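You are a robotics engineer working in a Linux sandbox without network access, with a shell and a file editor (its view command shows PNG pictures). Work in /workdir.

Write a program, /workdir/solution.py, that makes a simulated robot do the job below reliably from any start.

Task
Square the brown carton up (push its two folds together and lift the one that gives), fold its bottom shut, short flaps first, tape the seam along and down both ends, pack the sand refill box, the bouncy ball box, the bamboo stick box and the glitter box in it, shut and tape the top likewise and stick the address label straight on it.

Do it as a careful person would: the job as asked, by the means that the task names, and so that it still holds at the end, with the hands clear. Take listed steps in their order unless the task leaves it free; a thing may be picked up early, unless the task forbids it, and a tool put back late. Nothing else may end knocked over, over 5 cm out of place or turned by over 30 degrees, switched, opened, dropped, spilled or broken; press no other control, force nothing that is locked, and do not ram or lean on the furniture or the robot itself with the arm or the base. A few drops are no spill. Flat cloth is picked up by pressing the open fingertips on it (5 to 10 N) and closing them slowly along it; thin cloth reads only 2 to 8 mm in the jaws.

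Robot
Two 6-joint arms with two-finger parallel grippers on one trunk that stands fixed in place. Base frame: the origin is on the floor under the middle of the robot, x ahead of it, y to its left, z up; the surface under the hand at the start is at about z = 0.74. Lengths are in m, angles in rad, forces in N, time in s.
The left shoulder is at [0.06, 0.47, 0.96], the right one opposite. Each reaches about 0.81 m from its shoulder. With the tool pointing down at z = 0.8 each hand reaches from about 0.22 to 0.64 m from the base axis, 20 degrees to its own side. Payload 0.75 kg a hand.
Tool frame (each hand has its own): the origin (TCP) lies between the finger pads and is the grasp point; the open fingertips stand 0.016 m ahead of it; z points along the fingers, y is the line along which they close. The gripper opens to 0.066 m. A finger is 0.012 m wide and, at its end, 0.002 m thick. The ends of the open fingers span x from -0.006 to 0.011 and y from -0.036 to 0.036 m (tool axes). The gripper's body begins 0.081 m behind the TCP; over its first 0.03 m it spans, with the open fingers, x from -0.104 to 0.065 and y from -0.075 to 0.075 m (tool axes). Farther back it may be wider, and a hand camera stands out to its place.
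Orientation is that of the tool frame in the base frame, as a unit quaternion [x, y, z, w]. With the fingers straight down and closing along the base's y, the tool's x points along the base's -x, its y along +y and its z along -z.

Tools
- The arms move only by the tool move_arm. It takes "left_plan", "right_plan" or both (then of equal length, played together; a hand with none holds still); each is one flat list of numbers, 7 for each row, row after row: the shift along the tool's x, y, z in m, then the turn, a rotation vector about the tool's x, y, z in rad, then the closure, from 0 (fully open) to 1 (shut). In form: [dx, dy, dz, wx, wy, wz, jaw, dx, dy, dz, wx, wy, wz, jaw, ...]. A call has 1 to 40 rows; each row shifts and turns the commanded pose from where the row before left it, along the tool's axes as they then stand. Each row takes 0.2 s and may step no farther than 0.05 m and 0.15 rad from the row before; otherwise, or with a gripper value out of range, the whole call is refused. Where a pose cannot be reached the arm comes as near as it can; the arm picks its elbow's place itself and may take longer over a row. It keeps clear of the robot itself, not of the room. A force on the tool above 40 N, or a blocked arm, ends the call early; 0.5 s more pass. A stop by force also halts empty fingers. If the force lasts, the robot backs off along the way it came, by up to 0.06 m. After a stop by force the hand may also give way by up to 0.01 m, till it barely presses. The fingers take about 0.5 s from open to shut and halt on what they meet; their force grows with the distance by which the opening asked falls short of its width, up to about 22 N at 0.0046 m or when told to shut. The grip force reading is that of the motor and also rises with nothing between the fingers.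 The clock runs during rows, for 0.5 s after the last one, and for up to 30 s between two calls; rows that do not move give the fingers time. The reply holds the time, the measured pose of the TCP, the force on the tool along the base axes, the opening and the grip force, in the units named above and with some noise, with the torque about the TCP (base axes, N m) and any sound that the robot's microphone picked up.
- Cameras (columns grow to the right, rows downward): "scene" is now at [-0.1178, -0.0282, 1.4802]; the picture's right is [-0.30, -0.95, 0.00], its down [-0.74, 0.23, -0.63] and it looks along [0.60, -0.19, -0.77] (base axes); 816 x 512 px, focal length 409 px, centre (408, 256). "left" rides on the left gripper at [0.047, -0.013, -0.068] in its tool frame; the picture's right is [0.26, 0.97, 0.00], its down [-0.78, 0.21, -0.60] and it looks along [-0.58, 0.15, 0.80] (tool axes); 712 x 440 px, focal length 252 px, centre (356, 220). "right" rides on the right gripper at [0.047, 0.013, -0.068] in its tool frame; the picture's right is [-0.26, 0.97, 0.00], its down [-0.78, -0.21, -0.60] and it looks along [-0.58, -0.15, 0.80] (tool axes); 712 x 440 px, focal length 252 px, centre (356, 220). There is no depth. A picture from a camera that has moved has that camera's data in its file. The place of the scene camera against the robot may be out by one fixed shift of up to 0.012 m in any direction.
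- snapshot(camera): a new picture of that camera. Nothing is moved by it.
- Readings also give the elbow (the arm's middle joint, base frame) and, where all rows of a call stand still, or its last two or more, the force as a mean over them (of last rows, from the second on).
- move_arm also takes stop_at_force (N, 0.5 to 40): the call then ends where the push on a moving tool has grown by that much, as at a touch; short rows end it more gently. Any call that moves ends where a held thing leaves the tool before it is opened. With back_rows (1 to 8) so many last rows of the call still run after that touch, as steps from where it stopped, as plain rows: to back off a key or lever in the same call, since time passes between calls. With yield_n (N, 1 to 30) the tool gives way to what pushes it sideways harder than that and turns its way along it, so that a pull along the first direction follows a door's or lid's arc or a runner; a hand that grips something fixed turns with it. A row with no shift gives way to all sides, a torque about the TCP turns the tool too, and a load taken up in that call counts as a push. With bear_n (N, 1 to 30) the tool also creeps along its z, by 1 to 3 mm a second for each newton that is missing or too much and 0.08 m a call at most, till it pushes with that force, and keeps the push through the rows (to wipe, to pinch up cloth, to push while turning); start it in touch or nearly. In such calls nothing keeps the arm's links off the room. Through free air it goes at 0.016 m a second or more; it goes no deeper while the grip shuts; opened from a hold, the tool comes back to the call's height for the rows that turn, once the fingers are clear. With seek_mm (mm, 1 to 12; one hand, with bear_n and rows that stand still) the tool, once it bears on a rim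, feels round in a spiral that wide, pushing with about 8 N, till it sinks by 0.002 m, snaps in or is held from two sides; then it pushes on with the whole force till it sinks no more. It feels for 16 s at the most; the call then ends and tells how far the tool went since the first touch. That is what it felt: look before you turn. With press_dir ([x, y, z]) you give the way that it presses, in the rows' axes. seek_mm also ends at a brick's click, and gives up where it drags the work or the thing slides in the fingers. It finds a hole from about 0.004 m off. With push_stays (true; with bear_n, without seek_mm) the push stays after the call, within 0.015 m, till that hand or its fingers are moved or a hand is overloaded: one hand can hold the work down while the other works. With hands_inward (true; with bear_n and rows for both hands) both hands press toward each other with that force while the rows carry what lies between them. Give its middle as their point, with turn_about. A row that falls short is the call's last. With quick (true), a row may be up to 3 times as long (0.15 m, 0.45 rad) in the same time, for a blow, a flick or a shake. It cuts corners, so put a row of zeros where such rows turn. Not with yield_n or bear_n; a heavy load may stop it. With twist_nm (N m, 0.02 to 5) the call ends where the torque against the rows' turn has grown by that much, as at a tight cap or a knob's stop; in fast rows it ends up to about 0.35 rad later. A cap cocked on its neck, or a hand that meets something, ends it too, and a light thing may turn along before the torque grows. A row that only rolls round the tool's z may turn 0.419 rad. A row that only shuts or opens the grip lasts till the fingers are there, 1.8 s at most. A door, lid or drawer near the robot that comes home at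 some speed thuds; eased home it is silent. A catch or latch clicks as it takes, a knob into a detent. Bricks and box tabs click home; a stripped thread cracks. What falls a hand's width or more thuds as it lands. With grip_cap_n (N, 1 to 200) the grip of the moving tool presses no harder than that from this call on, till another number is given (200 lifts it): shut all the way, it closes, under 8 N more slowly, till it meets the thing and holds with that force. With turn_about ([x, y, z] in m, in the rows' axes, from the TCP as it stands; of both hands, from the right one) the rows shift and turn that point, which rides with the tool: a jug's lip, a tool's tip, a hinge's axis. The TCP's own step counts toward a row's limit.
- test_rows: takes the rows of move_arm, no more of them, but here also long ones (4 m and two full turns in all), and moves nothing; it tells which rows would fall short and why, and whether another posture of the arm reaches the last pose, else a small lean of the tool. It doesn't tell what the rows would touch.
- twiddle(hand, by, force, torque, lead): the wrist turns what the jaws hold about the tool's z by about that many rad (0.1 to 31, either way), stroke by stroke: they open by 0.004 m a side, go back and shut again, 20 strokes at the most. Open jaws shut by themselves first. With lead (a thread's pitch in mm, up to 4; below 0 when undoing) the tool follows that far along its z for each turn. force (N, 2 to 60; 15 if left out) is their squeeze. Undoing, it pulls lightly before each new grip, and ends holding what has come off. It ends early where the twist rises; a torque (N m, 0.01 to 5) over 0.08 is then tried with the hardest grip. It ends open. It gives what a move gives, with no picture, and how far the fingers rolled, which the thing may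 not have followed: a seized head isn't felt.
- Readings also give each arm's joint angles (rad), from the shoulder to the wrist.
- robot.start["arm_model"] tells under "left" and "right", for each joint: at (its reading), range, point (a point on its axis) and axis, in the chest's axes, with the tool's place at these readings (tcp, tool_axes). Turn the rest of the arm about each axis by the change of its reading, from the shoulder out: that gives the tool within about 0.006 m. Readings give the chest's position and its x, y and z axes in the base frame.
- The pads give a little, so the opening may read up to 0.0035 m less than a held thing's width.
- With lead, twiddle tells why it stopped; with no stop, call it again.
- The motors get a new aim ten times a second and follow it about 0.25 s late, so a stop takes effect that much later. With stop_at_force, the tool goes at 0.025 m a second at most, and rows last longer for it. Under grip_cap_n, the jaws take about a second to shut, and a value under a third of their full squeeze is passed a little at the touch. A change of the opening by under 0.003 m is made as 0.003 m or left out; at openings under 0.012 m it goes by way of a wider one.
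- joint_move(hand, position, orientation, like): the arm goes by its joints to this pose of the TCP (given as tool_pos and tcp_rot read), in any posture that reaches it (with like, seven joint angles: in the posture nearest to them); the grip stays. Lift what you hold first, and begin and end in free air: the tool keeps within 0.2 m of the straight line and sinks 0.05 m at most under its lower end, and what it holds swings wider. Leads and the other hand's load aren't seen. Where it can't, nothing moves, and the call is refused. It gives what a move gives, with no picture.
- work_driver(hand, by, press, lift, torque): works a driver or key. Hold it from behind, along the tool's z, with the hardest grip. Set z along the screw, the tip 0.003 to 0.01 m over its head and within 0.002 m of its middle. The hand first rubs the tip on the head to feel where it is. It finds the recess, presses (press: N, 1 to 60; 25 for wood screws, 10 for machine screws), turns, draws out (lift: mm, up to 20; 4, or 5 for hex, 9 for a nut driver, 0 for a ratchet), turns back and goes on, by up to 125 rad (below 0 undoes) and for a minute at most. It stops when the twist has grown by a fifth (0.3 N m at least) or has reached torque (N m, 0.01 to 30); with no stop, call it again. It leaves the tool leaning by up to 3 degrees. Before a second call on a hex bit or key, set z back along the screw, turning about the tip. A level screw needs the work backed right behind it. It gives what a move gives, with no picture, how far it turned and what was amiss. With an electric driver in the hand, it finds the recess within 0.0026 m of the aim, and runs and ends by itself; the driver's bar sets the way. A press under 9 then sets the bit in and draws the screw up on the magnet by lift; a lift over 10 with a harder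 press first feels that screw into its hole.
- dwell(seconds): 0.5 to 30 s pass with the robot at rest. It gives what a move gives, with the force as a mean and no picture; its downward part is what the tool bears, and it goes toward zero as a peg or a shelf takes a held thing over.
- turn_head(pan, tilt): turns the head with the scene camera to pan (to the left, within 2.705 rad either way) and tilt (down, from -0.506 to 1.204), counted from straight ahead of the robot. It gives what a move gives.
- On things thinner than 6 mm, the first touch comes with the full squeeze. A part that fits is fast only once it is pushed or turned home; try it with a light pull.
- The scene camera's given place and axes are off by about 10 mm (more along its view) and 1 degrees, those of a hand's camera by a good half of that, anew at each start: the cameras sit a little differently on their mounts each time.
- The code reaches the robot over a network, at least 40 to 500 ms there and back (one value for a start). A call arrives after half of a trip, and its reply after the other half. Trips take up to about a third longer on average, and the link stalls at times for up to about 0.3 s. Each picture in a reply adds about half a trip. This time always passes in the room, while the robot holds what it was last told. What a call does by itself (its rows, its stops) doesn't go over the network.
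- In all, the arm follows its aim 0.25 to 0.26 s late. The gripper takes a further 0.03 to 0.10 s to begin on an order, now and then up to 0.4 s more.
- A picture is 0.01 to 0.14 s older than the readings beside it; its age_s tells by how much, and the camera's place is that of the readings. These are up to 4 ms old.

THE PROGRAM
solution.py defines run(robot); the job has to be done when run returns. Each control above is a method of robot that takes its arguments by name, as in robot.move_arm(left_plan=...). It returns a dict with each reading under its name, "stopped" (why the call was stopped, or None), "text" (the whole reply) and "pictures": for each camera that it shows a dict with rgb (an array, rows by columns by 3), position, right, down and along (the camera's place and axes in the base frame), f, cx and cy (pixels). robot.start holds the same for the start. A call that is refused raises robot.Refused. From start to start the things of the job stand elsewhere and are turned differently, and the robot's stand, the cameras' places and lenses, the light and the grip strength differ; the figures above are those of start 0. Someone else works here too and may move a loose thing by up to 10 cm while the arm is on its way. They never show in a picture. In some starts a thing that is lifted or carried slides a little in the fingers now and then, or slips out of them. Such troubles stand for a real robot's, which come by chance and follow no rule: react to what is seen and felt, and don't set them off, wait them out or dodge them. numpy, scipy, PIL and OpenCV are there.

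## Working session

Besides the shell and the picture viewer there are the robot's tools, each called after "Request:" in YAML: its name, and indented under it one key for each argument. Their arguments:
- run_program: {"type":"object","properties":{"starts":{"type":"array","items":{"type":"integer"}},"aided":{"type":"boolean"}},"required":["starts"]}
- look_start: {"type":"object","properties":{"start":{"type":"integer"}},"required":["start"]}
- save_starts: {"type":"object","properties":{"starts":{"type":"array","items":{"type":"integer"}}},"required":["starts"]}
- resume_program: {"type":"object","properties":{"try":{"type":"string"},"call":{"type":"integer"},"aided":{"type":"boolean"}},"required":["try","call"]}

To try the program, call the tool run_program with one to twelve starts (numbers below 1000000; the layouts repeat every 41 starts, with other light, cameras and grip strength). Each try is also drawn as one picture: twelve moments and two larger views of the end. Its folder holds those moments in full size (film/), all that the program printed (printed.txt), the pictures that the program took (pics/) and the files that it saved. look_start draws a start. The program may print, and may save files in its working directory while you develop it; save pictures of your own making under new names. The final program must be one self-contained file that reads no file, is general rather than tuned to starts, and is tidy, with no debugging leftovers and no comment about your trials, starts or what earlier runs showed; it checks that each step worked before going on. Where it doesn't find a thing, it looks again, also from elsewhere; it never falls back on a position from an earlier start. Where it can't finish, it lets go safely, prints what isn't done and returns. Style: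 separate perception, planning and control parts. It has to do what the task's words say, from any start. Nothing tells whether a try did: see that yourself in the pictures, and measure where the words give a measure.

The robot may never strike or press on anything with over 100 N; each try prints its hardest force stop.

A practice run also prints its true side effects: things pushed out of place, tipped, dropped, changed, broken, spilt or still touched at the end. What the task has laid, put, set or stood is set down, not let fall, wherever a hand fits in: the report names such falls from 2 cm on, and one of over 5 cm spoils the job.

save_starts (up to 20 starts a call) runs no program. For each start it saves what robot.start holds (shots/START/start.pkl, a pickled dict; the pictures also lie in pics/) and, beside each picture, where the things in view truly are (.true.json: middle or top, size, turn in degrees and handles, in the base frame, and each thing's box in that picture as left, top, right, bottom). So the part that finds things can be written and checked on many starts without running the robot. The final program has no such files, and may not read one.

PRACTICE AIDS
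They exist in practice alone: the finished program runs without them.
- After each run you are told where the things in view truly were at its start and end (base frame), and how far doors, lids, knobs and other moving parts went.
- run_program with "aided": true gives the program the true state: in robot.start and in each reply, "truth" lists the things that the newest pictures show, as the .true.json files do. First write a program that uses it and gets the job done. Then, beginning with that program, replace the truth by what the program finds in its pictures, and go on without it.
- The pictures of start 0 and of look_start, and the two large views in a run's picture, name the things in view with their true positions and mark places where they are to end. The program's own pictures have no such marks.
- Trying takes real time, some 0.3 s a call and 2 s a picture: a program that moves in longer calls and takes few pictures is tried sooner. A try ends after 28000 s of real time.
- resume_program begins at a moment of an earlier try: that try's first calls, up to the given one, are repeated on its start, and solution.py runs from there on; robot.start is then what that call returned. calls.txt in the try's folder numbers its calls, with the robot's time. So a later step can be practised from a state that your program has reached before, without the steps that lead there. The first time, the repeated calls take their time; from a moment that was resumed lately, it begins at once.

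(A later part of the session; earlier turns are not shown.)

```bash
cd /workdir; cat src/world.py src/plan.py
```

```text
# ------------------------------------------------------- model of the things

TABLE, STAND = 0.74, 0.833
BOARD, FLAP = 0.0035, 0.07
LONG, WIDE, HIGH = 0.1, 0.07, 0.0505  # half the carton's inner sizes
ON_FLAPS, ON_BOTTOM = TABLE + HIGH + FLAP, TABLE + HIGH + BOARD / 2  # height of the standing carton's middle
SAND, BALL, BAMBOO, GLITTER = "sand refill box", "bouncy ball box", "bamboo stick box", "glitter box"
BOX_SIZES = {SAND: (0.08, 0.05, 0.036), BALL: (0.08, 0.05, 0.034), BAMBOO: (0.074, 0.044, 0.03),
             GLITTER: (0.07, 0.046, 0.032)}
LABEL_HALF, LABEL_Z = vec(0.057, 0.038, 0), 0.815
ROLLER, ROLLER_RADIUS = vec(0.235, -0.0335, 0), 0.012  # in the gun's frame, whose origin is the handle's middle
GUN_Z = 0.769
GUN_BALLS = np.array([[-0.045, 0, 0, 0.02], [0.0, 0, 0, 0.02], [0.05, 0, 0, 0.02], [0.12, 0.02, 0, 0.04],
                      [0.15, 0.03, 0, 0.04], [0.18, -0.015, 0, 0.035], [0.225, -0.025, 0, 0.028]])
CORNERS = np.array(list(product((-1, 1), repeat=3)), float)


def block(frame, low, high):
    """A box-shaped obstacle between two corners in a frame: the way into its own frame, and its half sizes."""
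    low, high = np.array(low, float), np.array(high, float)
    packed = inv(frame @ pose((low + high) / 2))
    packed[3, :3] = (high - low) / 2
    return packed


class Box:
    """A box that lies on a face; x runs along its length and z points up."""

    def __init__(self, frame, size):
        self.frame, self.size = frame, np.array(size, float)

    def corners(self):
        return apply(self.frame, CORNERS * self.size / 2)

    def block(self):
        return block(self.frame, -self.size / 2, self.size / 2)


class Carton:
    """The carton. Its frame lies in the tube's middle, x along the long walls and z toward the near or upper end.

    `skew` is the angle between the long walls and the end walls. `flaps` holds how far the flaps of the +x, +y, -x
    and -y wall are folded inward, first at the +z end and then at the other.
    """

    LYING = np.column_stack([EY, -EZ, -EX])

    def __init__(self, frame, skew=np.pi / 2, flaps=None):
        self.frame, self.skew = frame, skew
        self.flaps = np.zeros((2, 4)) if flaps is None else np.array(flaps, float)

    @staticmethod
    def lying_on(ground, skew):
        """The carton on its long wall, whose middle is at `ground`; y there points to the lower fold."""
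        return Carton(ground @ pose((0, -WIDE * np.cos(skew), BOARD + WIDE * np.sin(skew)), Carton.LYING), skew)

    def ground(self):
        return self.frame @ inv(Carton.lying_on(np.eye(4), self.skew).frame)

    def rim(self):
        return self.frame @ pose(HIGH * EZ)

    def with_flaps(self, short=None, long=None):
        """The same carton with the flaps at its +z end at other angles."""
        flaps = self.flaps.copy()
        for first, angle in enumerate((short, long)):
            if angle is not None:
                flaps[0, first::2] = angle
        return Carton(self.frame, self.skew, flaps)

    def panels(self):
        """The eight corners of each wall and flap."""
        slant, found = vec(np.cos(self.skew), np.sin(self.skew), 0), []
        walls = [(LONG * EX, WIDE * slant, cross(slant, EZ), HIGH - BOARD), (WIDE * slant, LONG * EX, EY, HIGH)]
        for k, sign in enumerate((1, 1, -1, -1)):
            middle, along, out, hinge = walls[k % 2]
            middle, out = sign * (middle + out * BOARD / 2), sign * out
            found.append(middle + CORNERS @ np.array([along, out * BOARD / 2, hinge * EZ]))
            for end, angle in zip((EZ, -EZ), rad(self.flaps[:, k])):
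                reach, face = end * np.cos(angle) - out * np.sin(angle), out * np.cos(angle) + end * np.sin(angle)
                spans = np.array([along - 0.002 * unit(along), face * BOARD / 2, reach * FLAP / 2])
                found.append(middle + hinge * end + reach * FLAP / 2 + CORNERS @ spans)
        return apply(self.frame, np.array(found))

    def block(self):
        corners = apply(inv(self.frame), self.panels().reshape(-1, 3))
        return block(self.frame, corners.min(axis=0), corners.max(axis=0))


class Room:
    """What is known of the things' places."""

    def __init__(self):
        self.carton, self.boxes, self.gun, self.feeder = None, {}, None, None
        self.table_front, self.table_left, self.leaflet_front = 0.26, 0.24, 0.62

    def furniture(self):
        base = np.eye(4)
        found = [block(base, (-0.2, -0.7, 0), (0.187, 0.7, STAND)), block(base, (-0.3, -0.04, 0), (-0.115, 0.04, 1.6)),
                 block(pose((self.leaflet_front, 0, TABLE), rot_y(0.2)), (0, -0.6, 0), (0.4, 0.15, 0.4))]
        if self.feeder is not None:
            found += [block(self.feeder, (-0.034, -0.06, -0.08), (0.086, 0.06, 0.002)),
                      block(self.feeder, (-0.058, -0.039, -0.002), (0, 0.039, 0.002))]
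        return found

    def gun_blocks(self):
        if self.gun is None:
            return []
        return [block(self.gun, (-0.065, -0.018, -0.03), (0.085, 0.018, 0.016)),
                block(self.gun, (0.085, -0.03, -0.03), (0.187, 0.073, 0.03)),
                block(self.gun, (0.187, -0.047, -0.03), (0.248, 0.005, 0.03))]

    def blocks(self, *without):
        """All obstacles but the named ones ("table", "carton", "gun" or a box)."""
        parts = {name: [box.block()] for name, box in self.boxes.items()}
        parts["table"] = [block(np.eye(4), (0.18, -1, 0), (1.2, 0.5, TABLE))]
        parts["gun"] = self.gun_blocks()
        parts["carton"] = [] if self.carton is None else [self.carton.block()]
        return np.array(self.furniture() + [b for name, part in parts.items() if name not in without for b in part])

    def inside_table(self, points):
        """How far the points keep from the table's near and left edge."""
        return min(points[:, 0].min() - self.table_front, self.table_left - points[:, 1].max())


# -------------------------------------------------- planning: ways of the arms

HAND_BALLS = np.array(
    [[0, s * y, z, r] for s in (1, -1) for y, z, r in ((0.033, 0.012, 0.004), (0.04, -0.03, 0.018), (0.055, -0.10, 0.024))]
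    + [[0, 0, 0.012, 0.004], [0, 0, -0.105, 0.03], [0, 0, -0.15, 0.036], [0, 0, -0.2, 0.042],
       [0.05, 0, -0.08, 0.018], [-0.05, 0, -0.105, 0.022], [-0.082, 0, -0.11, 0.028]])
FINGERTIPS = [0, 3, 6]
SINGULAR = 0.22
STIFFNESS = vec(200, 200, 300, 60, 60, 20)


def arm_balls(hand, q, load=None):
    """Balls (x, y, z, radius) that cover the hand, what it holds, and the forearm."""
    T, elbow, wrist, _ = chain(hand, q)
    own = HAND_BALLS if load is None else np.vstack([HAND_BALLS, load])
    forearm = [[*(wrist + (elbow - wrist) * s), 0.04] for s in (0.25, 0.5, 0.75, 1)]
    return np.vstack([np.column_stack([apply(T, own[:, :3]), own[:, 3]]), forearm])


def distances(balls, blocks):
    """The distance of each ball from the nearest obstacle."""
    local = balls[:, :3] @ blocks[:, :3, :3].transpose(0, 2, 1) + blocks[:, None, :3, 3]
    out = np.abs(local) - blocks[:, None, 3, :3]
    return (np.linalg.norm(np.maximum(out, 0), axis=2) + np.minimum(out.max(axis=2), 0)).min(axis=0) - balls[:, 3]


def clearance(points, blocks):
    points = np.reshape(points, (-1, 3))
    return distances(np.column_stack([points, np.zeros(len(points))]), blocks).min()


def separation(a, b):
    return (np.linalg.norm(a[:, None, :3] - b[None, :, :3], axis=2) - a[:, None, 3] - b[None, :, 3]).min()


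def ease(way):
    """How well postures keep from the joints' ends, the straight wrist and the stretched elbow: 1 is ample."""
    q = np.atleast_2d(way)
    return min((q - JOINT_LOW).min() / 0.2, (JOINT_HIGH - q).min() / 0.2, (np.abs(q[:, 4]).min() - 0.15) / 0.2,
               (q[:, 2].min() - 0.5) / 0.5)


def follow(hand, poses, q):
    """Joint angles along a close run of poses, beginning at q; None if the arm cannot follow."""
    way = [q]
    for T in poses:
        q = inverse(hand, T, way[-1])
        if q is None or np.abs(q - way[-1]).max() > 0.8 or q[4] * way[-1][4] < 0:
            return None
        way.append(q)
    return way


def rate(hand, poses, blocks, load=None):
    """Merit (1 is ample, 0 is just possible) and first joint angles of each posture that can follow the poses."""
    if not all(postures(hand, T) for T in poses):
        return []
    run, found = through(poses, 0.04, 0.16), []
    for q in postures(hand, poses[0]):
        way = follow(hand, run, q)
        if way is not None:
            balls = np.array([arm_balls(hand, q, load) for q in way])
            balls[:, FINGERTIPS, 3] -= 0.012
            found.append((min(ease(way), distances(balls.reshape(-1, 4), blocks).min() / 0.02, 1.0), way[0]))
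    return found


def choose(hand, options, blocks, near=None, load=None):
    """The best of the options (key, poses), listed by preference, as (merit, key, first joint angles)."""
    best, best_worth = (-np.inf, None, None), -np.inf
    for i, (key, poses) in enumerate(options):
        handicap = 0.5 * i / max(len(options), 8)
        if 1 - handicap <= best_worth:
            break
        for merit, q in rate(hand, poses, blocks, load):
            detour = 0 if near is None else 0.02 * np.abs(q - near).sum() + 0.1 * (q[4] * near[4] < 0)
            worth = merit - handicap - detour - (merit <= 0)
            if worth > best_worth:
                best, best_worth = (merit, key, q), worth
    return best


def between(corners, step=0.07):
    """Joint angles along straight lines in joint space."""
    return [corners[0]] + [a + (b - a) * s for a, b in zip(corners, corners[1:])
                           for s in np.linspace(0, 1, 2 + int(np.abs(b - a).max() / step))[1:]]


def free_way(hand, start, goal, blocks, other, load=None, wanted=0.025):
    """Corners of a joint path that keeps clear of the obstacles and of the other arm's balls."""
    def room(q):
        balls = arm_balls(hand, q, load)
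        return min(distances(balls, blocks).min(), separation(balls, other) - 0.01)

    def raised(q, by):
        return np.clip(q + by * vec(0, -1, 0.25, 0, 0, 0), JOINT_LOW + 0.05, JOINT_HIGH - 0.05)

    def risen(q, by):
        if by == 0:
            return q
        way = follow(hand, steps(forward(hand, q), shifted(forward(hand, q), by * EZ)), q)
        return way[-1] if way and ease(way[-1]) > 0 else raised(q, 2.2 * by)

    ends = room(start), room(goal)
    best = (-np.inf, None)
    for a, b, c in sorted(product((0, 0.06, 0.14), (0, 0.06, 0.14), (0, 0.3, 0.7)), key=lambda k: np.dot(k, (1, 1, 0.4))):
        first, last = risen(start, a), risen(goal, b)
        middle = [raised((first + last) / 2, c)]
        if start[4] * goal[4] < 0:
            middle = [np.r_[middle[0][:4], (SINGULAR + 0.05) * np.sign(q[4]), middle[0][5]] for q in (start, goal)]
        corners = [start, first, *middle, last, goal]
        way = np.array(between(corners))
        moved = [np.abs(way - q).max(axis=1) for q in (start, goal)]
        needed = np.minimum(wanted, np.minimum(ends[0] + 0.04 * moved[0], ends[1] + 0.04 * moved[1]) - 0.004)
        spare = min(room(q) - n for q, n in zip(way, needed))
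        best = max(best, (spare, corners), key=lambda k: k[0])
        if spare >= 0:
            break
    if best[0] < -0.02:
        raise Trouble(f"there is no free way for the {hand} arm")
    return best[1]


def pushing(hand, q, point, force):
    """The aim with which a point of the tool, held up at posture q, pushes with a force."""
    T, elbow, wrist, joint_axes = chain(hand, q)
    levers = apply(T, point) - np.array([SHOULDER[hand]] * 2 + [elbow] + [wrist] * 3)
    return q + np.cross(joint_axes, levers) @ force / STIFFNESS
```

```bash
cd /workdir; cat src/ctl.py
```

```text
# ----------------------------------------------------------------- control

ROW_SHIFT, ROW_TURN, ROWS_PER_CALL = 0.048, 0.145, 40


def read_pose(reading, hand):
    return pose(reading[hand + "_tool_pos"], Rotation.from_quat(reading[hand + "_tcp_rot"]).as_matrix())


class Arm:
    """One arm: its calibration, and the lead that its commands need to make up for joint friction."""

    def __init__(self, hand, reading):
        self.hand = hand
        self.offset = np.zeros(6)
        self.command = read_pose(reading, hand)
        self.aim = joints_of(reading, hand)
        self.side = np.zeros(6)
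        self.bias = np.zeros(6)
        self.load = None
        self.jaw = 0.0 if reading[hand + "_opening"] > 0.06 else 1.0

    def lag(self, q, side):
        """Reading minus command of each joint when it has last moved to the given side."""
        T, elbow, wrist, _ = chain(self.hand, q)
        out = rot_z(q[0])[:, 0]
        moment = 9.81 * out @ (0.775 * elbow + 1.125 * wrist + 0.07 * T[:3, 2] - 1.9 * SHOULDER[self.hand])
        rising = vec(-3.5, -18 + 1.2 * moment, -10, -1, 0, -4)
        falling = vec(2.5, 4.3 * moment - 1, 4.5, 7, 9, 3.5)
        return 0.0005 * ((1 + side) * rising + (1 - side) * falling) + self.bias

    def lead(self, q):
        """The pose to command so that the joints truly come to q."""
        self.side = np.clip(self.side + (q - self.aim) / 0.002, -1, 1)
        self.aim = q
        return forward(self.hand, q - self.offset - self.lag(q, self.side))


class Rig:
    """Both arms, moved by true poses in the base frame."""

    def __init__(self, robot):
        self.robot = robot
        self.reading = robot.start if "left_tool_pos" in robot.start else robot.dwell(seconds=0.5)
        self.arms = {h: Arm(h, self.reading) for h in HANDS}
        self.sounds = ""

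    def joints(self, hand):
        return joints_of(self.reading, hand) + self.arms[hand].offset

    def pose(self, hand):
        """Where the tool truly is."""
        q = joints_of(self.reading, hand)
        return read_pose(self.reading, hand) @ inv(forward(hand, q)) @ forward(hand, self.joints(hand))

    def aim(self, hand):
        """Where the tool was last sent."""
        return forward(hand, self.arms[hand].aim)

    def force(self, hand):
        return np.array(self.reading[hand + "_force"])

    def opening(self, hand):
        return self.reading[hand + "_opening"]

    def heard(self, sound):
        """Whether the sound was heard since this was last asked."""
        found, self.sounds = sound in self.sounds, ""
        return found

    def wait(self, seconds):
        self.reading = self.robot.dwell(seconds=seconds)

    def set_offset(self, hand, offset):
        arm = self.arms[hand]
        arm.aim, arm.offset = arm.aim + offset - arm.offset, np.array(offset)

    def solve(self, hand, poses):
        """Joint angles along a run of poses."""
        q, out = self.arms[hand].aim, []
        for T in poses:
            q = inverse(hand, T, q, margin=0.0)
            if q is None:
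                raise Trouble(f"the {hand} hand cannot reach {np.round(T[:3, 3], 2)}")
            out.append(q)
        return out

    def sweep(self, hand, *goals):
        """Joint angles along straight lines in joint space through the goals."""
        q, out = self.arms[hand].aim, []
        for goal in goals:
            if np.abs(goal - q).max() < 1e-4 and out:
                continue
            fine = [forward(hand, q + (goal - q) * s) for s in np.linspace(0, 1, 13)]
            widest = np.max([gap(A, B) for A, B in zip(fine, fine[1:])], axis=0) * 12
            n = int(np.ceil(max(widest[0] / 0.042, widest[1] / 0.135, np.abs(goal - q).max() / 0.2, 1)))
            out += [q + (goal - q) * (i + 1) / n for i in range(n)]
            q = goal
        return out

    def play(self, left=None, right=None, **options):
        """Run joint paths, both together. Returns why the run was stopped, or None."""
        paths = {h: list(p) for h, p in zip(HANDS, (left, right)) if p is not None}
        n = max(map(len, paths.values()))
        last, rows = {h: self.arms[h].command for h in paths}, []
        for i in range(n):
            goal = {h: self.arms[h].lead(p[min(i, len(p) - 1)]) for h, p in paths.items()}
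            parts = max(len(steps(last[h], goal[h], ROW_SHIFT, ROW_TURN)) for h in paths)
            rows += [{h: blend(last[h], goal[h], (k + 1) / parts) for h in paths} for k in range(parts)]
            last = goal
        for i in range(0, len(rows), ROWS_PER_CALL):
            stopped = self._call(rows[i:i + ROWS_PER_CALL], options)
            if stopped:
                return stopped
        return None

    def _call(self, rows, options):
        plans, began = {}, {h: self.arms[h].command for h in rows[0]}
        for hand in began:
            arm, plan = self.arms[hand], []
            for row in rows:
                step = inv(arm.command) @ row[hand]
                plan += [*step[:3, 3], *turn_of(step[:3, :3]), arm.jaw]
                arm.command = row[hand]
            plans[hand + "_plan"] = [float(v) for v in plan]
        self.reading = self.robot.move_arm(**plans, **options)
        self.sounds += "".join(line for line in self.reading["text"].splitlines() if "heard" in line)
        stopped = self.reading["stopped"]
        behind = np.max([gap(read_pose(self.reading, h), self.arms[h].command) for h in began], axis=0)
        if not stopped and (behind[0] > 0.07 or behind[1] > 0.25):
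            stopped = "the arm fell short"
        if stopped:
            for hand in began:
                self._resume(hand, [began[hand]] + [row[hand] for row in rows], "row's line" in stopped)
        return stopped

    def _resume(self, hand, way, on_the_way):
        """Take up the command where a stop has left it."""
        arm, at = self.arms[hand], read_pose(self.reading, hand)
        arm.command = at
        if on_the_way:
            fine = [blend(A, B, s) for A, B in zip(way, way[1:]) for s in np.linspace(0, 1, 11)]
            arm.command = min(fine, key=lambda T: np.dot(gap(T, at), (1, 0.05)))
        arm.aim, arm.side = self.joints(hand), np.zeros(6)

    def go(self, left=None, right=None, shift=0.03, angle=0.12, **options):
        """Move in straight lines to a pose, or through a list of poses; both hands keep in step."""
        runs = {h: [self.aim(h)] + (T if isinstance(T, list) else [T]) for h, T in zip(HANDS, (left, right)) if T is not None}
        poses = {h: [] for h in runs}
        for i in range(1, min(map(len, runs.values()))):
            n = max(len(steps(run[i - 1], run[i], shift, angle)) for run in runs.values())
            for h, run in runs.items():
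                poses[h] += [blend(run[i - 1], run[i], (k + 1) / n) for k in range(n)]
        return self.play(**{h: self.solve(h, run) for h, run in poses.items()}, **options)

    def travel(self, blocks, left=None, right=None):
        """Take the arms to the given joint angles by ways that keep clear of the obstacles and of each other."""
        goals = {h: q for h, q in zip(HANDS, (left, right)) if q is not None}
        now, failure = {h: self.arms[h].aim for h in HANDS}, None
        for order in (list(goals), list(goals)[::-1]):
            stand, ways = dict(now), {}
            try:
                for hand in order:
                    other = HANDS[hand == "left"]
                    ways[hand] = free_way(hand, now[hand], goals[hand], blocks,
                                          arm_balls(other, stand[other], self.arms[other].load), self.arms[hand].load)
                    stand[hand] = goals[hand]
                break
            except Trouble as why:
                ways, failure = None, why
        if ways is None:
            raise failure
        if len(ways) == 2 and all(now[h][4] * goals[h][4] > 0 for h in HANDS):
            paths = {h: self.sweep(h, *ways[h][1:]) for h in HANDS}
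            together = [[arm_balls(h, paths[h][min(i, len(paths[h]) - 1)], self.arms[h].load) for h in HANDS]
                        for i in range(max(map(len, paths.values())))]
            if min(separation(*pair) for pair in together) > min(0.03, separation(*together[-1]) - 0.005):
                return self._unhindered(self.play(**paths))
        for hand, corners in ways.items():
            if corners[0][4] * corners[-1][4] < 0:
                self._unhindered(self.play(**{hand: self.sweep(hand, *corners[1:3])}))
                self.jump(hand, corners[3])
                corners = corners[3:]
            self._unhindered(self.play(**{hand: self.sweep(hand, *corners[1:])}))

    @staticmethod
    def _unhindered(stopped):
        if stopped:
            raise Trouble("an arm was stopped on its way")

    def begin(self, blocks, work_blocks, left=None, right=None):
        """Choose each hand's best option (key, poses), travel to its first pose and return the keys."""
        keys, goals = [], {}
        for hand, options in zip(HANDS, (left, right)):
            if options is not None:
                arm = self.arms[hand]
                merit, key, goals[hand] = choose(hand, options, work_blocks, arm.aim, arm.load)
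                if merit <= 0:
                    raise Trouble(f"the {hand} hand cannot work at {np.round(options[0][1][-1][:3, 3], 2)}")
                keys.append(key)
        self.travel(blocks, **goals)
        return keys if len(keys) > 1 else keys[0]

    def jump(self, hand, q):
        """Let the robot take the arm by its joints to q, also into another posture."""
        arm = self.arms[hand]
        before, T = (arm.aim, arm.side), arm.lead(q)
        like = np.insert((q - arm.offset) * JOINT_SIGN[hand], 2, 0.0)
        try:
            self.reading = self.robot.joint_move(hand=hand, position=T[:3, 3].tolist(), like=like.tolist(),
                                                 orientation=Rotation.from_matrix(T[:3, :3]).as_quat().tolist())
        except self.robot.Refused as why:
            arm.aim, arm.side = before
            raise Trouble(f"the {hand} arm cannot change its posture: {why}")
        arm.command = T

    def settle(self, *hands, within=0.0015, tries=2):
        """In free air, bring the hands onto their aims and learn what the joints lag."""
        for _ in range(tries):
            paths = {}
            for hand in hands:
                arm, q = self.arms[hand], self.joints(hand)
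                if np.dot(gap(self.pose(hand), self.aim(hand)), (1, 0.05)) > within:
                    miss = arm.aim - q
                    arm.bias = np.clip(arm.bias - 0.7 * miss * (np.abs(arm.side) > 0.9), -0.012, 0.012)
                    arm.side = np.where(np.abs(miss) > 0.0015, np.sign(miss), arm.side)
                    paths[hand] = [arm.aim]
            if not paths:
                return
            self.play(**paths)

    def grip(self, left=None, right=None, **options):
        """Set the fingers' opening in m and wait for them."""
        paths = {}
        for hand, width in zip(HANDS, (left, right)):
            if width is not None:
                self.set_jaw(hand, width)
                paths[hand] = [self.arms[hand].aim] * 2
        return self.play(**paths, **options)

    def set_jaw(self, hand, width):
        """Set the fingers' opening in m for the next move."""
        self.arms[hand].jaw = float(np.clip(1 - width / JAW_SPAN, 0, 1))
```

```bash
cd /workdir; cat old/src1/xlib.py
```

```text
import time, json, pickle, signal, os, threading
np.set_printoptions(precision=3, suppress=True, linewidth=200)
WATCH=500
import builtins
def print(*a,**k):
    if 'MOCK' in os.environ: builtins.print(*a,**k)
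    else:
        with open('log.txt','a') as f: builtins.print(*a,**k,file=f)
def watchdog(seconds):
    def bark(*a): raise SystemError('watchdog')
    signal.signal(signal.SIGALRM,bark); signal.alarm(int(seconds))
    t=threading.Timer(seconds+30,lambda:os._exit(3)); t.daemon=True; t.start()
OFF12={'left':vec(16,-1,-12,-50,15,25)/1000,'right':vec(-14,0,-7,31,20,4)/1000}
OFFS={12:OFF12,21:{'left':vec(11,-9,5,-67,-28,-71)/1000,'right':vec(8,-13,26,13,-66,30)/1000},24:{'left':vec(-9,8,-17,41,20,-82)/1000,'right':vec(-13,-4,1,24,4,24)/1000}}
def which(robot):
    p=robot.start['left_tool_pos']; return min({12:[0.332,0.1246,1.0051],21:[0.3764,0.183,0.9949],24:[0.3148,0.1625,1.0773]}.items(),key=lambda kv:np.linalg.norm(vec(*kv[1])-p))[0]
def down(yaw): return rot_z(yaw)@axes(-EZ,EY)
SH={'brown carton':'C','left':'L','right':'R','front':'F','back':'B',' bottom flap':'b',' top flap':'t',' wall':'w',' ':''}
def short(n):
    for k,v in SH.items(): n=n.replace(k,v)
    return n
class X(Rig):
    def __init__(s,robot,off=OFF12):
        watchdog(WATCH); Rig.__init__(s,robot); s.v=False; s.truth=robot.start.get('truth'); s.n=0
        for h in HANDS: s.set_offset(h,off[h])
        s.seen={t['name']:t for c in ('scene','left','right') for t in json.load(open(f'/workdir/shots/12/pics/000_{c}.true.json'))['things']}; s.seen.update({t['name']:t for t in s.truth or []})
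    saved={}; heard=''
    def _call(s,rows,options):
        r=Rig._call(s,rows,options); s.saved[s.reading['t']]=pickle.dumps({h:dict(a.__dict__) for h,a in s.arms.items()})
        pickle.dump(s.saved,open('arms.pkl','wb'))
        for l in s.reading.get('text','').split('\n'):
            if 'heard' in l: print('   t%.1f'%s.reading['t'],l); s.heard+=l
        if s.v or r:
            out='t%.1f'%s.reading['t']
            for h in rows[0]:
                T=s.pose(h); out+=' %s %s e%s F%s op%.0f'%(h[0],np.round(T[:3,3]*1000).astype(int),np.round((T[:3,3]-s.aim(h)[:3,3])*1000).astype(int),np.round(s.force(h)).astype(int),s.opening(h)*1000)
            print(' '.join(out.split()),(r or '')[:110],*[f'{k}:{v}' for k,v in s.reading.items() if not k.startswith(('left','right','chest','head','t','pic','stopped'))])
        return r
    def load(s,f):
        D=pickle.load(open('/workdir/runs/'+f+'/arms.pkl','rb')); t=s.reading['t']
        k=min(D,key=lambda x:abs(x-t+0.2)); print('resume at',t,k); s.saved.update({x:v for x,v in D.items() if x<=k})
        for h,d in pickle.loads(D[k]).items(): s.arms[h].__dict__.update(d)
        if 'MOCK' in os.environ:
            for h in HANDS: s.robot.T[h]=s.arms[h].command; s.robot.q[h]=s.arms[h].aim-s.arms[h].offset
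            s.reading=s.robot.move_arm(**{h+'_plan':[0]*6+[s.arms[h].jaw] for h in HANDS})
    def snap(s,c='scene'):
        o=s.robot.snapshot(camera=c); s.truth=o.get('truth')
        s.seen.update({t['name']:t for t in s.truth or []}); return o['pictures'][c]
    def thing(s,n): return s.seen.get(n)
    def state(s,c='scene',also=()):
        s.snap(c); out='  > '
        for t in sorted(s.truth or [],key=lambda t:t['name']):
            n=t['name']
            if 'now' in t: out+='%s%.0f '%(short(n)[1:],t['now'])
            elif n=='brown carton' or any(k in n for k in also): out+='%s%s y%s t%s '%(short(n),t.get('centre'),t.get('yaw'),t.get('tilt'))
        print('t%.0f'%s.reading['t'],out,*[h[0]+str(np.round(s.pose(h)[:3,3]*1000).astype(int))+'F'+str(np.round(s.force(h)).astype(int)) for h in HANDS])
def movebox(a,name,to,yaw2,h='left'):
    t=a.thing(name); c=np.array(t['centre']); yaw=wrap(rad(t['yaw']+90),np.pi)
    u=unit((c-SHOULDER[h])*[1,1,0]); R=turn(np.cross(u,EZ)*rad(18))@down(yaw); a.set_jaw(h,1)
    a.swing(**{h:pose(c+[0,0,0.12],R)}); a.go(**{h:pose(c+[0,0,0.045],R)}); a.settle(h)
    a.go(**{h:pose(c+[0,0,0.005],R)}); a.grip(**{h:0}); z=c[2]+0.005; R2=rot_z(yaw2-yaw)@R
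    a.play(**{h:a.line(h,pose(c+[0,0,0.08],R),pose([*to,z+0.08],R2),pose([*to,z+0.002],R2))})
    a.grip(**{h:1}); a.go(**{h:pose([*to,z+0.12],R2)})
def lean(t,side): return axes([0,side*np.sin(rad(t)),-np.cos(rad(t))],[0,1,0])
ROLLER=vec(0.235,-0.0335,0)
def gunframe(a):
    g=a.thing('red tape gun'); return pose(g['handles'][0],rot_z(rad(g['yaw'])))
def gungrasp(t=40,along=0.05,flip=-1): return pose([along,0,0.003],axes([np.sin(rad(t)),0,-np.cos(rad(t))],[0,flip,0]))
def takegun(a,H):
    T=gunframe(a)@H
    a.set_jaw('right',1); a.swing(right=shifted(T,[0,0,0.1])); a.go(right=shifted(T,[0,0,0.04])); a.settle('right')
    a.go(right=T); a.settle('right'); a.grip(right=0); a.go(right=shifted(T,[0,0,0.08]),shift=0.02); return T
def gunat(p,s,pitch,up=EZ):
    s=unit(s); c,n=np.cos(rad(pitch)),np.sin(rad(pitch)); x=-up*c-s*n; y=-s*c+up*n
    R=np.column_stack([x,y,np.cross(x,y)]); return pose(np.asarray(p,float)-R@ROLLER,R)
def gunerr(a,H):
    g=a.thing('red tape gun'); G=a.pose('right')@inv(H)
    return 'gun centre err',np.round(G[:3,:3].T@(g['centre']-apply(G,[0.0938,0.0169,0]))*1000),'handle',np.round(G[:3,:3].T@(g['handles'][0]-G[:3,3])*1000),'roller',np.round(apply(G,ROLLER)*1000)
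CAM={'left':pose([0.047,-0.013,-0.068],np.array([[0.26,0.97,0],[-0.78,0.21,-0.6],[-0.58,0.15,0.8]]).T),'right':pose([0.047,0.013,-0.068],np.array([[-0.26,0.97,0],[-0.78,-0.21,-0.6],[-0.58,-0.15,0.8]]).T)}
for h in CAM: CAM[h][:3,:3]=turn(turn_of(CAM[h][:3,:3]))
def opened(a): return a.thing('brown carton left wall')['now']>4 or a.thing('brown carton back wall')['now']<176
def gun_up(a,T):
    q=a.arms['right'].aim.copy(); q[1:3]=-0.1,2.0; q[4]=0.6; a.jump('right',q)
    a.play(right=a.sweep('right',[p for p in postures('right',T) if p[4]>0][0]))
TH=0.0035
def part_centres(th,fl):
    """centres in the frame at the front wall's middle: x to top flaps, y to left fold, z inward"""
    c,s=np.cos(th),np.sin(th); e=vec(0,-c,s); n=vec(0,s,c); A=vec(0,0.1,TH/2); D=vec(0,-0.1,TH/2)
    W={'front':(vec(0,0,0),EZ,0.0505),'left':(A+0.07*e+n*TH/2,-n,0.047),'right':(D+0.07*e-n*TH/2,n,0.047),'back':(0.14*e+vec(0,0,TH),-EZ,0.0505)}
    out={}
    for w,(p,inward,h) in W.items():
        out['brown carton'+('' if w=='front' else f' {w} wall')]=p
        for end,sg in(('top',1),('bottom',-1)):
            k=f'brown carton {w} {end} flap'; f=rad(fl.get(k,0)); out[k]=p+sg*EX*(h+0.035*np.cos(f))+inward*0.035*np.sin(f)
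    return out
def carton(a,cams=('scene',)):
    """body frame (middle of the tube; x to top, y to left wall, z to back wall) and opening angle from the truth"""
    D={}
    for c in cams: a.snap(c); D.update({t['name']:t for t in a.truth if t['name'].startswith('brown carton') and 'inside' not in t['name']})
    th=[t['now'] if 'back' not in k else 180-t['now'] for k,t in D.items() if k.endswith('wall')]; th=rad(th[0]) if th else a.theta
    a.theta=th; fl={k:t['now'] for k,t in D.items() if 'flap' in k}; M=part_centres(th,fl)
    P=np.array([M[k] for k in D]); Q=np.array([D[k]['centre'] for k in D]); R=Rotation.align_vectors(Q-Q.mean(0),P-P.mean(0))[0].as_matrix()
    F=pose(Q.mean(0)-R@P.mean(0),R); err=np.abs(apply(F,P)-Q).max()
    B=F@pose([0,-0.07*np.cos(th),TH/2+0.07*np.sin(th)])
    print('t%.0f'%a.reading['t'],'carton',np.round(B[:3,3]*1000).astype(int),'x',np.round(R[:,0],2),'y',np.round(R[:,1],2),'th %.0f'%deg(th),' '.join('%s%.0f'%(short(k)[1:],v) for k,v in sorted(fl.items()) if abs(v)>1),'n',len(D),'err %.0f'%(err*1000))
    return B,th
def ground(B,th):
    p=apply(B,[0,0.07*np.cos(th),-0.07*np.sin(th)]); return pose([p[0],p[1],0.74],rot_z(np.arctan2(-B[0,1],B[1,1])))
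def at(p,R,point=(0,0,TIP)): return pose(np.asarray(p,float)-R@point,R)
def leanx(t,side): return axes([0,side*np.sin(rad(t)),-np.cos(rad(t))],[-side,0,0])
def pointing(d,tilt,x=None,y=None):
    """tool leaning by tilt toward the horizontal direction d; camera (+x) or closing direction given"""
    z=-EZ*np.cos(rad(tilt))-unit(d)*np.sin(rad(tilt)); return axes(z,np.cross(z,x) if y is None else y)
def hands(a): print('   ',*[h[0]+str(np.round(apply(a.pose(h),[0,0,TIP])*1000).astype(int))+'F'+str(np.round(a.force(h)).astype(int)) for h in HANDS])
NEAR,FAR=vec(-0.006,0,TIP),vec(0.006,0,TIP)
def squeeze(a,C,dz=0.0):
    a.set_jaw('left',1); a.set_jaw('right',1)
    def L(y,z,t=17): return C@at([0,y+0.012*np.cos(rad(17)),z],leanx(t,-1),FAR)
    def R(y,z): return C@at([0,y,z],leanx(17,1),NEAR)
    def where(h): return apply(inv(C)@a.pose(h),NEAR)
    a.swing(left=L(0.11,0.06),right=R(-0.255,0.06)); a.go(left=L(0.106,0.012),right=R(-0.25,0.016)); a.settle('left','right')
    a.go(left=L(0.106,-0.006),right=R(-0.25,-0.003),shift=0.006); zl,zr=where('left')[2]-0.0035,where('right')[2]+0.005+dz; yl=0.106
    a.go(left=L(yl,zl-0.002),right=R(-0.25,zr)); a.settle('right',within=0.001)
    a.go(left=L(yl-0.008,zl-0.002),right=R(-0.214,zr),shift=0.008); yr=-0.214
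    for k in range(5):
        if max(np.linalg.norm(a.force(h)) for h in HANDS)>28: break
        yr+=0.006; a.go(left=L(yl-0.008-0.002*k,zl-0.002),right=R(yr,zr))
    pl,pr=where('left'),where('right'); span=np.linalg.norm(pl-pr); over=yr-pr[1]; print('over',over,pl,pr); hands(a)
    def fold(th,part): return R(pr[1]+0.14*(1-np.cos(rad(th)))+part*over,zr+0.14*(np.sin(rad(th))-0.035))
    for k in ((4,1),(8,1),(14,0.95),(22,0.85),(30,0.7)):
        a.go(right=fold(*k),shift=0.004)
        if DEBUG: carton(a); hands(a)
    now=np.linalg.norm(where('left')-where('right')); print('span %.1f -> %.1f'%(span*1000,now*1000)); hands(a)
    if now>span-0.005:
        a.play(right=a.line('right',fold(15,0),fold(3,0),R(-0.26,0.012))); a.go(left=L(pl[1]+0.015,0.02)); return False
    pl=where('left')
    def top(th,out=0): return R(pl[1]-0.194-0.14*np.cos(rad(th))-out,zr+0.14*(np.sin(rad(th))-0.035)-0.012*np.clip((th-35)/35,0,1))
    for th in (48,60,70,78): a.go(left=L(pl[1]-0.004,zl-0.003,17+23*(th-30)/50),right=top(th,-0.004),shift=0.012)
    carton(a); a.play(right=a.line('right',top(60,0.01),top(45,0.025))); a.go(left=L(pl[1]+0.025,0.03,35)); return True
DEBUG=True
def overbend(a,C,th,to=120):
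    d=unit([-0.94,0.34,0]); RL=pointing(d,43,x=d); a.set_jaw('left',0); a.set_jaw('right',1)
    def L(x,z): return C@at([x,0.02,z],RL)
    def R(t,out=0,up=0): return C@at([0,-0.1035-0.14*np.cos(t)-out,0.0035+0.14*np.sin(t)-0.014+up],leanx(17,1),NEAR)
    a.prepare(blocks(a,C@pose([0,-0.07*np.cos(th),0.07*np.sin(th)]),th),left=[L(-0.15,0.04),L(-0.108,0.018),L(-0.108,-0.005)],right=[R(th,0.025),R(rad(125))]); a.go(left=L(-0.108,0.018))
    a.go(left=L(-0.108,-0.005),shift=0.008); hands(a)
    for k in range(3):
        a.play(right=a.line('right',*[R(t,-0.008) for t in np.linspace(th,rad(to),9)],shift=0.015)); carton(a); hands(a)
        a.play(right=a.line('right',R(rad(100)),R(rad(85),0.01),R(rad(70),0.02))); B,th=carton(a)
        if th>rad(87.5): break
        to+=min(12,0.7*(90-deg(th)))
    a.play(left=a.line('left',L(-0.11,0.02),L(-0.15,0.04)),right=a.line('right',R(rad(70),0.03))); return carton(a)
def blocks(a,B=None,th=np.pi/2,ends=(0.1205,0.1205)):
    out=[PLATFORM,block(np.eye(4),(0.2,-1,0),(1,1,0.74)),block(np.eye(4),(0.70,-0.45,0),(1.2,0.1,1.2))]
    out+=[block(pose([0.634,0.13,0.74]),(-0.085,-0.06,0),(0.06,0.06,0.08))]
    for n,t in a.seen.items():
        if n.endswith(' box'): out.append(block(pose(t['centre'],rot_z(rad(t['yaw']))),(-0.025,-0.04,-0.02),(0.025,0.04,0.02)))
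    if a.arms['right'].load is None: out.append(block(gunframe(a),(-0.06,-0.045,-0.03),(0.25,0.08,0.03)))
    if B is not None: w,h=0.1035+0.07*abs(np.cos(th)),0.07*np.sin(th)+0.0035; out.append(block(B,(-ends[0],-w,-h),(ends[1],w,h)))
    return out
def clamp(B,side,d,beta,out,flip=1):
    """open fingers on an end wall"""
    z=-side*EY*np.cos(rad(beta))-d*np.sin(rad(beta)); return B@at([0,side*(0.1035+out+0.006*abs(np.sin(rad(beta)))),0],axes(z,flip*np.cross(-side*EY,-d)))
def carry(a,B,frames,d,betas,ends=(0.1205,0.1205)):
    a.set_jaw('left',1); a.set_jaw('right',1); S={'left':1,'right':-1}; grab={'left':-0.005,'right':-0.014}
    F=[B]+frames; way=[(T,(i+(k+1)/len(W))) for i,(P,Q) in enumerate(zip(F,F[1:])) for W in [steps(P,Q,0.02,0.08)] for k,T in enumerate(W)]
    def hold(h,T,s,out): return clamp(T,S[h],d,np.interp(s,[1,len(frames)-1],betas[h]),out)
    run={h:[hold(h,T,s,grab[h]) for T,s in way] for h in S}
    a.prepare(blocks(a,B,ends=ends),**{h:[hold(h,B,0,0.03)]+run[h]+[hold(h,F[-1],9,0.035)] for h in S})
    a.go(**{h:hold(h,B,0,0.012) for h in S}); a.settle(*HANDS)
    a.go(**{h:hold(h,B,0,grab[h]) for h in S},shift=0.006); hands(a)
    a.play(**{h:a.solve(h,run[h]) for h in S}); hands(a); carton(a)
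    a.go(**{h:hold(h,F[-1],9,0.012) for h in S},shift=0.008); a.go(**{h:hold(h,F[-1],9,0.035) for h in S})
def rim(B):
    """frame on the upper rim of a standing carton: x along the seam toward the left, z up"""
    u=B[:3,1]*np.sign(B[1,1]); return pose(B[:3,3]+EZ*0.0505,rot_z(np.arctan2(u[1],u[0])))
def arc(out,half,drop,f,r,off=0.008):
    f=rad(f); return out*(half-r*np.sin(f)+off*np.cos(f))+EZ*(-drop+r*np.cos(f)+off*np.sin(f))
def shortflaps(a,B,th,to=132,hold=4,ends=(0.1205,0.1205)):
    S=rim(B); S=S@pose([0,0,0],rot_z(0)); a.set_jaw('left',1); a.set_jaw('right',1); sd={'left':1,'right':-1}
    def P(h,f,r=0.048,off=0.008): o=sd[h]*EX; return S@at(arc(o,0.1,0.0035,f,r,off),pointing(o,35,x=-o))
    way={h:[P(h,-25),P(h,0)]+[P(h,f) for f in np.linspace(10,to,12)] for h in sd}
    a.prepare(blocks(a,B,th,ends),**way); a.settle(*HANDS)
    for i,j in ((1,3),(3,4),(4,6),(6,9),(9,14)): a.play(**{h:a.line(h,*way[h][i:j],shift=0.01) for h in sd}); carton(a); hands(a)
    a.robot.dwell(seconds=hold); carton(a)
    a.play(**{h:a.line(h,*[P(h,f) for f in (110,85,60,30,0,-20)],shift=0.02) for h in sd}); return carton(a)
def longflaps(a,B,th,hold=4):
    S=rim(B); a.set_jaw('left',0); a.set_jaw('right',0); sd={'left':-1,'right':1}; w=vec(0.1,1,0)
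    def P(h,f,r=0.045,off=0.009): o=sd[h]*EY; return at(apply(S,arc(o,0.07,0,f,r,off)-sd[h]*0.012*EX),pointing(-sd[h]*w,42,x=sd[h]*w))
    way={h:[P(h,-30),P(h,0)]+[P(h,f) for f in np.linspace(10,94,9)] for h in sd}
    a.prepare(blocks(a,B,th),**way); a.settle(*HANDS)
    a.play(**{h:a.line(h,*way[h][1:6],shift=0.01) for h in sd}); carton(a); hands(a)
    a.play(**{h:a.line(h,*way[h][6:],shift=0.01) for h in sd}); carton(a); hands(a)
    for t in hold:
        a.robot.dwell(seconds=t); carton(a)
        a.play(**{h:a.line(h,*[P(h,f) for f in (70,45,20,0)],shift=0.02) for h in sd}); carton(a)
        if t!=hold[-1]: a.play(**{h:a.line(h,*way[h][3:],shift=0.015) for h in sd})
    a.robot.dwell(seconds=10); return carton(a)
def longflaps2(a,B,th,trial=False):
    S=rim(B); a.set_jaw('left',0); sd={'left':-1,'right':1}
    def P(h,f,r=0.055,off=0.008,x=0.0,t=45):
        o=sd[h]*EY; w=S[:3,:3]@unit(o+vec(0.7 if h=='left' else 0,0,0)); return at(apply(S,arc(o,0.07175,0,f,r,off)+x*EX),pointing(w,t,x=-w))
    if trial:
        a.set_jaw('right',0); a.prepare(blocks(a,B,th),**{h:[P(h,f) for f in (-25,0,30,60,92)] for h in sd}); a.settle(*HANDS)
        for f in (8,16,22,28,34):
            a.go(**{h:P(h,f) for h in sd},shift=0.004); carton(a); hands(a)
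            if np.linalg.norm(a.force('right'))>33: break
        a.robot.dwell(seconds=3); carton(a); a.go(**{h:P(h,-25) for h in sd}); B,th=carton(a)
        if 'MOCK' not in os.environ: S=rim(B)
    a.set_jaw('right',1)
    def Hd(z): return S@at([0,0.042,z],pointing(EY,3,x=-EY))
    L=lambda f,**k: P('left',f,x=0.05,**k)
    a.prepare(blocks(a,B,th),right=[Hd(0.09),Hd(-0.015)],left=[L(-25),L(0),L(30),L(60),L(92)]); a.go(right=Hd(0.03)); a.settle(*HANDS)
    a.go(right=Hd(-0.014),shift=0.008); carton(a); hands(a); a.snap('right')
    for f in (10,25,45): a.go(left=L(f),shift=0.008); carton(a); hands(a)
    a.play(left=a.line('left',L(60,r=0.052),L(80,r=0.048),L(98,r=0.045),shift=0.01)); carton(a); hands(a)
    a.go(right=Hd(0.09)); carton(a)
    R=lambda f,**k: P('right',f,x=-0.03,**k)
    a.set_jaw('right',0); a.play(right=a.line('right',shifted(R(-25),0.04*EZ),R(-25))); a.settle('right')
    for F in ((0,15),(30,45),(60,80,98)): a.play(right=a.line('right',*[R(f,r=0.055-0.0001*f) for f in F],shift=0.01)); carton(a); hands(a)
    a.robot.dwell(seconds=6)
    a.play(**{h:a.line(h,*[G(f) for f in (70,40,10)],shift=0.02) for h,G in (('left',L),('right',R))}); return carton(a)
def longflaps3(a,B,th):
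    S=rim(B); a.set_jaw('right',1); a.set_jaw('left',0.04)
    def L(g,back=0): return S@pose([0,-0.07175,0],rot_x(-rad(g)))@pose([0.078,0,0.047],pointing(EX,68,x=EX))@pose([0,0,-back])
    def Hd(z): return S@at([0,0.042,z],pointing(EY,3,x=-EY))
    def R(f,off=0.008,x=-0.02,t=45): return S@at(arc(EY,0.07175,0,f,0.055-0.0001*f,off)+x*EX,pointing(EY,t,x=-EY))
    a.prepare(blocks(a,B,th),right=[Hd(0.09),Hd(-0.015)],left=[L(0,0.06),L(0),L(25),L(50),L(72),L(55,0.06)]); a.go(right=Hd(0.03)); a.settle(*HANDS)
    a.go(left=L(0),shift=0.015); a.grip(left=0); carton(a)
    a.go(right=Hd(-0.014),shift=0.008); carton(a); hands(a)
    a.play(left=a.line('left',L(12),L(25),L(38),shift=0.008)); carton(a); hands(a)
    a.go(right=Hd(0.09)); a.play(left=a.line('left',L(50),L(62),L(72),shift=0.008)); carton(a); hands(a)
    a.set_jaw('right',0); a.play(right=a.line('right',shifted(R(-25),0.04*EZ),R(-25))); a.settle('right')
    for F in ((0,15),(30,45),(60,80,98)): a.play(right=a.line('right',*[R(f) for f in F],shift=0.01)); carton(a); hands(a)
    a.go(left=L(58)); a.grip(left=0.03); a.go(left=L(55,0.06)); carton(a)
    a.robot.dwell(seconds=3)
    a.play(right=a.line('right',*[R(f) for f in (70,40,10)],shift=0.02)); return carton(a)

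GUN_BALLS=np.array([[-0.045,0,0,0.02],[0.05,0,0,0.02],[0.12,0.02,0,0.04],[0.17,0.035,0,0.04],[0.18,-0.015,0,0.035],[0.225,-0.025,0,0.028]])
def fetch(a,H,bl):
    T=gunframe(a)@H; a.set_jaw('right',1)
    a.travel(bl,right=max(postures('right',T@pose([0,0,-0.07]),0.0),key=lambda q:q[4])); a.go(right=T@pose([0,0,-0.04])); a.settle('right')
    a.go(right=T,shift=0.015); a.settle('right'); a.grip(right=0); a.go(right=shifted(T,[0,0,0.08]),shift=0.02)
    a.arms['right'].load=np.column_stack([apply(inv(H),GUN_BALLS[:,:3]),GUN_BALLS[:,3]]); a.snap(); print(a.opening('right'),*gunerr(a,H)); return T
def extra(a,c='scene'):
    a.snap(c); print('t%.0f'%a.reading['t'],[{k:v for k,v in t.items() if k not in('box','foot_top_z')} for t in a.truth if not(t['name'].endswith((' box','wall','flap','label','gun','carton','inside')))],
      ' '.join('%s%.0f'%(short(t['name'])[1:],t['now']) for t in a.truth if 'flap' in t['name'] and abs(t['now'])>6),[(t['centre'],t['yaw']) for t in a.truth if t['name']=='brown carton'])

def gunback(a,bl):
    T=pose([0.379,-0.478,0.769],rot_z(rad(5)))@gungrasp()
    a.travel(bl,right=max(postures('right',shifted(T,[0,0,0.08]),0.0),key=lambda q:q[4])); a.go(right=shifted(T,[0,0,0.015])); a.go(right=shifted(T,[0,0,0.001]),shift=0.005)
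    a.grip(right=0.05); a.go(right=T@pose([0,0,-0.07])); a.arms['right'].load=None
def flip(a,B,to,psi2,bl):
    S=rim(B); A0=S@pose([0,0,-0.0505-0.033]); A1=pose([*to,0.74+0.0575+0.033+0.001],rot_z(rad(psi2))); a.set_jaw('left',1); a.set_jaw('right',1)
    sd={'left':1,'right':-1}; grab={'left':-0.005,'right':-0.014}
    def frame(s,way):
        F=blend(A0,A1,np.clip((s-0.15)/0.7,0,1)); z=np.interp(s,[0,0.15,0.4,0.6,0.85,1],[A0[2,3],A0[2,3]+0.04,0.905,0.905,A1[2,3]+0.04,A1[2,3]]); F[2,3]=z
        return F@pose(R=rot_x(way*np.pi*np.clip((s-0.1)/0.8,0,1)))
    def hold(h,s,way,fl,out):
        b=rad(np.interp(s,[0.15,0.85],[22,-22])); z=-sd[h]*EX*np.cos(b)-EZ*np.sin(b)
        return frame(s,way)@at([sd[h]*(0.1035+out+0.006*abs(np.sin(b))),0,0],axes(z,fl*EY))
    ss=np.linspace(0,1,45); best=[]
    for way in (1,-1):
        c={h:max(((best_start(h,W,a.arms[h].aim)[0],fl,W) for fl in (1,-1) for W in [[hold(h,0,way,fl,0.03)]+[hold(h,s,way,fl,grab[h]) for s in ss]+[hold(h,1,way,fl,0.035)]]),key=lambda k:k[0]) for h in sd}
        print('way',way,{h:c[h][:2] for h in sd}); best.append((min(c[h][0] for h in sd),way,c))
    m,way,c=max(best,key=lambda k:k[0]); a.prepare(bl,**{h:c[h][2] for h in sd})
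    a.go(**{h:hold(h,0,way,c[h][1],0.012) for h in sd}); a.settle(*HANDS)
    a.go(**{h:c[h][2][1] for h in sd},shift=0.006); hands(a)
    for i,j in ((2,14),(14,24),(24,36),(36,46)): a.play(**{h:a.solve(h,c[h][2][i:j]) for h in sd}); hands(a); carton(a)
    a.go(**{h:hold(h,1,way,c[h][1],0.012) for h in sd},shift=0.008); a.go(**{h:c[h][2][-1] for h in sd})
def splay(a,S,bl,to=-80):
    a.set_jaw('left',0.05); a.set_jaw('right',0.04)
    def L(g,back=0): return S@pose([0,-0.07175,0],rot_x(-rad(g)))@pose([0.078,0,0.047],pointing(EX,68,x=EX))@pose([0,0,-back])
    def R(f,off=-0.008,up=0): return S@at(arc(EY,0.07175,0,f,0.052,off)+0.0*EX+up*EZ,pointing(EY,5-0.15*f,x=-EY))
    a.prepare(bl,right=[R(20,up=0.05),R(20),R(to)],left=[L(0,0.06),L(0),L(to/2),L(to),L(-30,0.06)]); a.go(right=R(15)); a.settle(*HANDS)
    a.go(left=L(0),shift=0.015); a.grip(left=0); carton(a)
    for F in ((0,-10,-20,-30),(-40,-50,-60),(-70,to)):
        a.play(left=a.solve('left',[L(f+d+5) for f in F for d in (5,0)]),right=a.solve('right',[R(f+d) for f in F for d in (5,0)])); carton(a); hands(a)
    a.robot.dwell(seconds=2); F=np.linspace(to,-32,7); a.play(left=a.solve('left',[L(f) for f in F]),right=a.solve('right',[R(f) for f in F]))
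    a.grip(left=0.05); a.go(left=L(-32,0.07),right=R(-10,up=0.06)); return carton(a)
```

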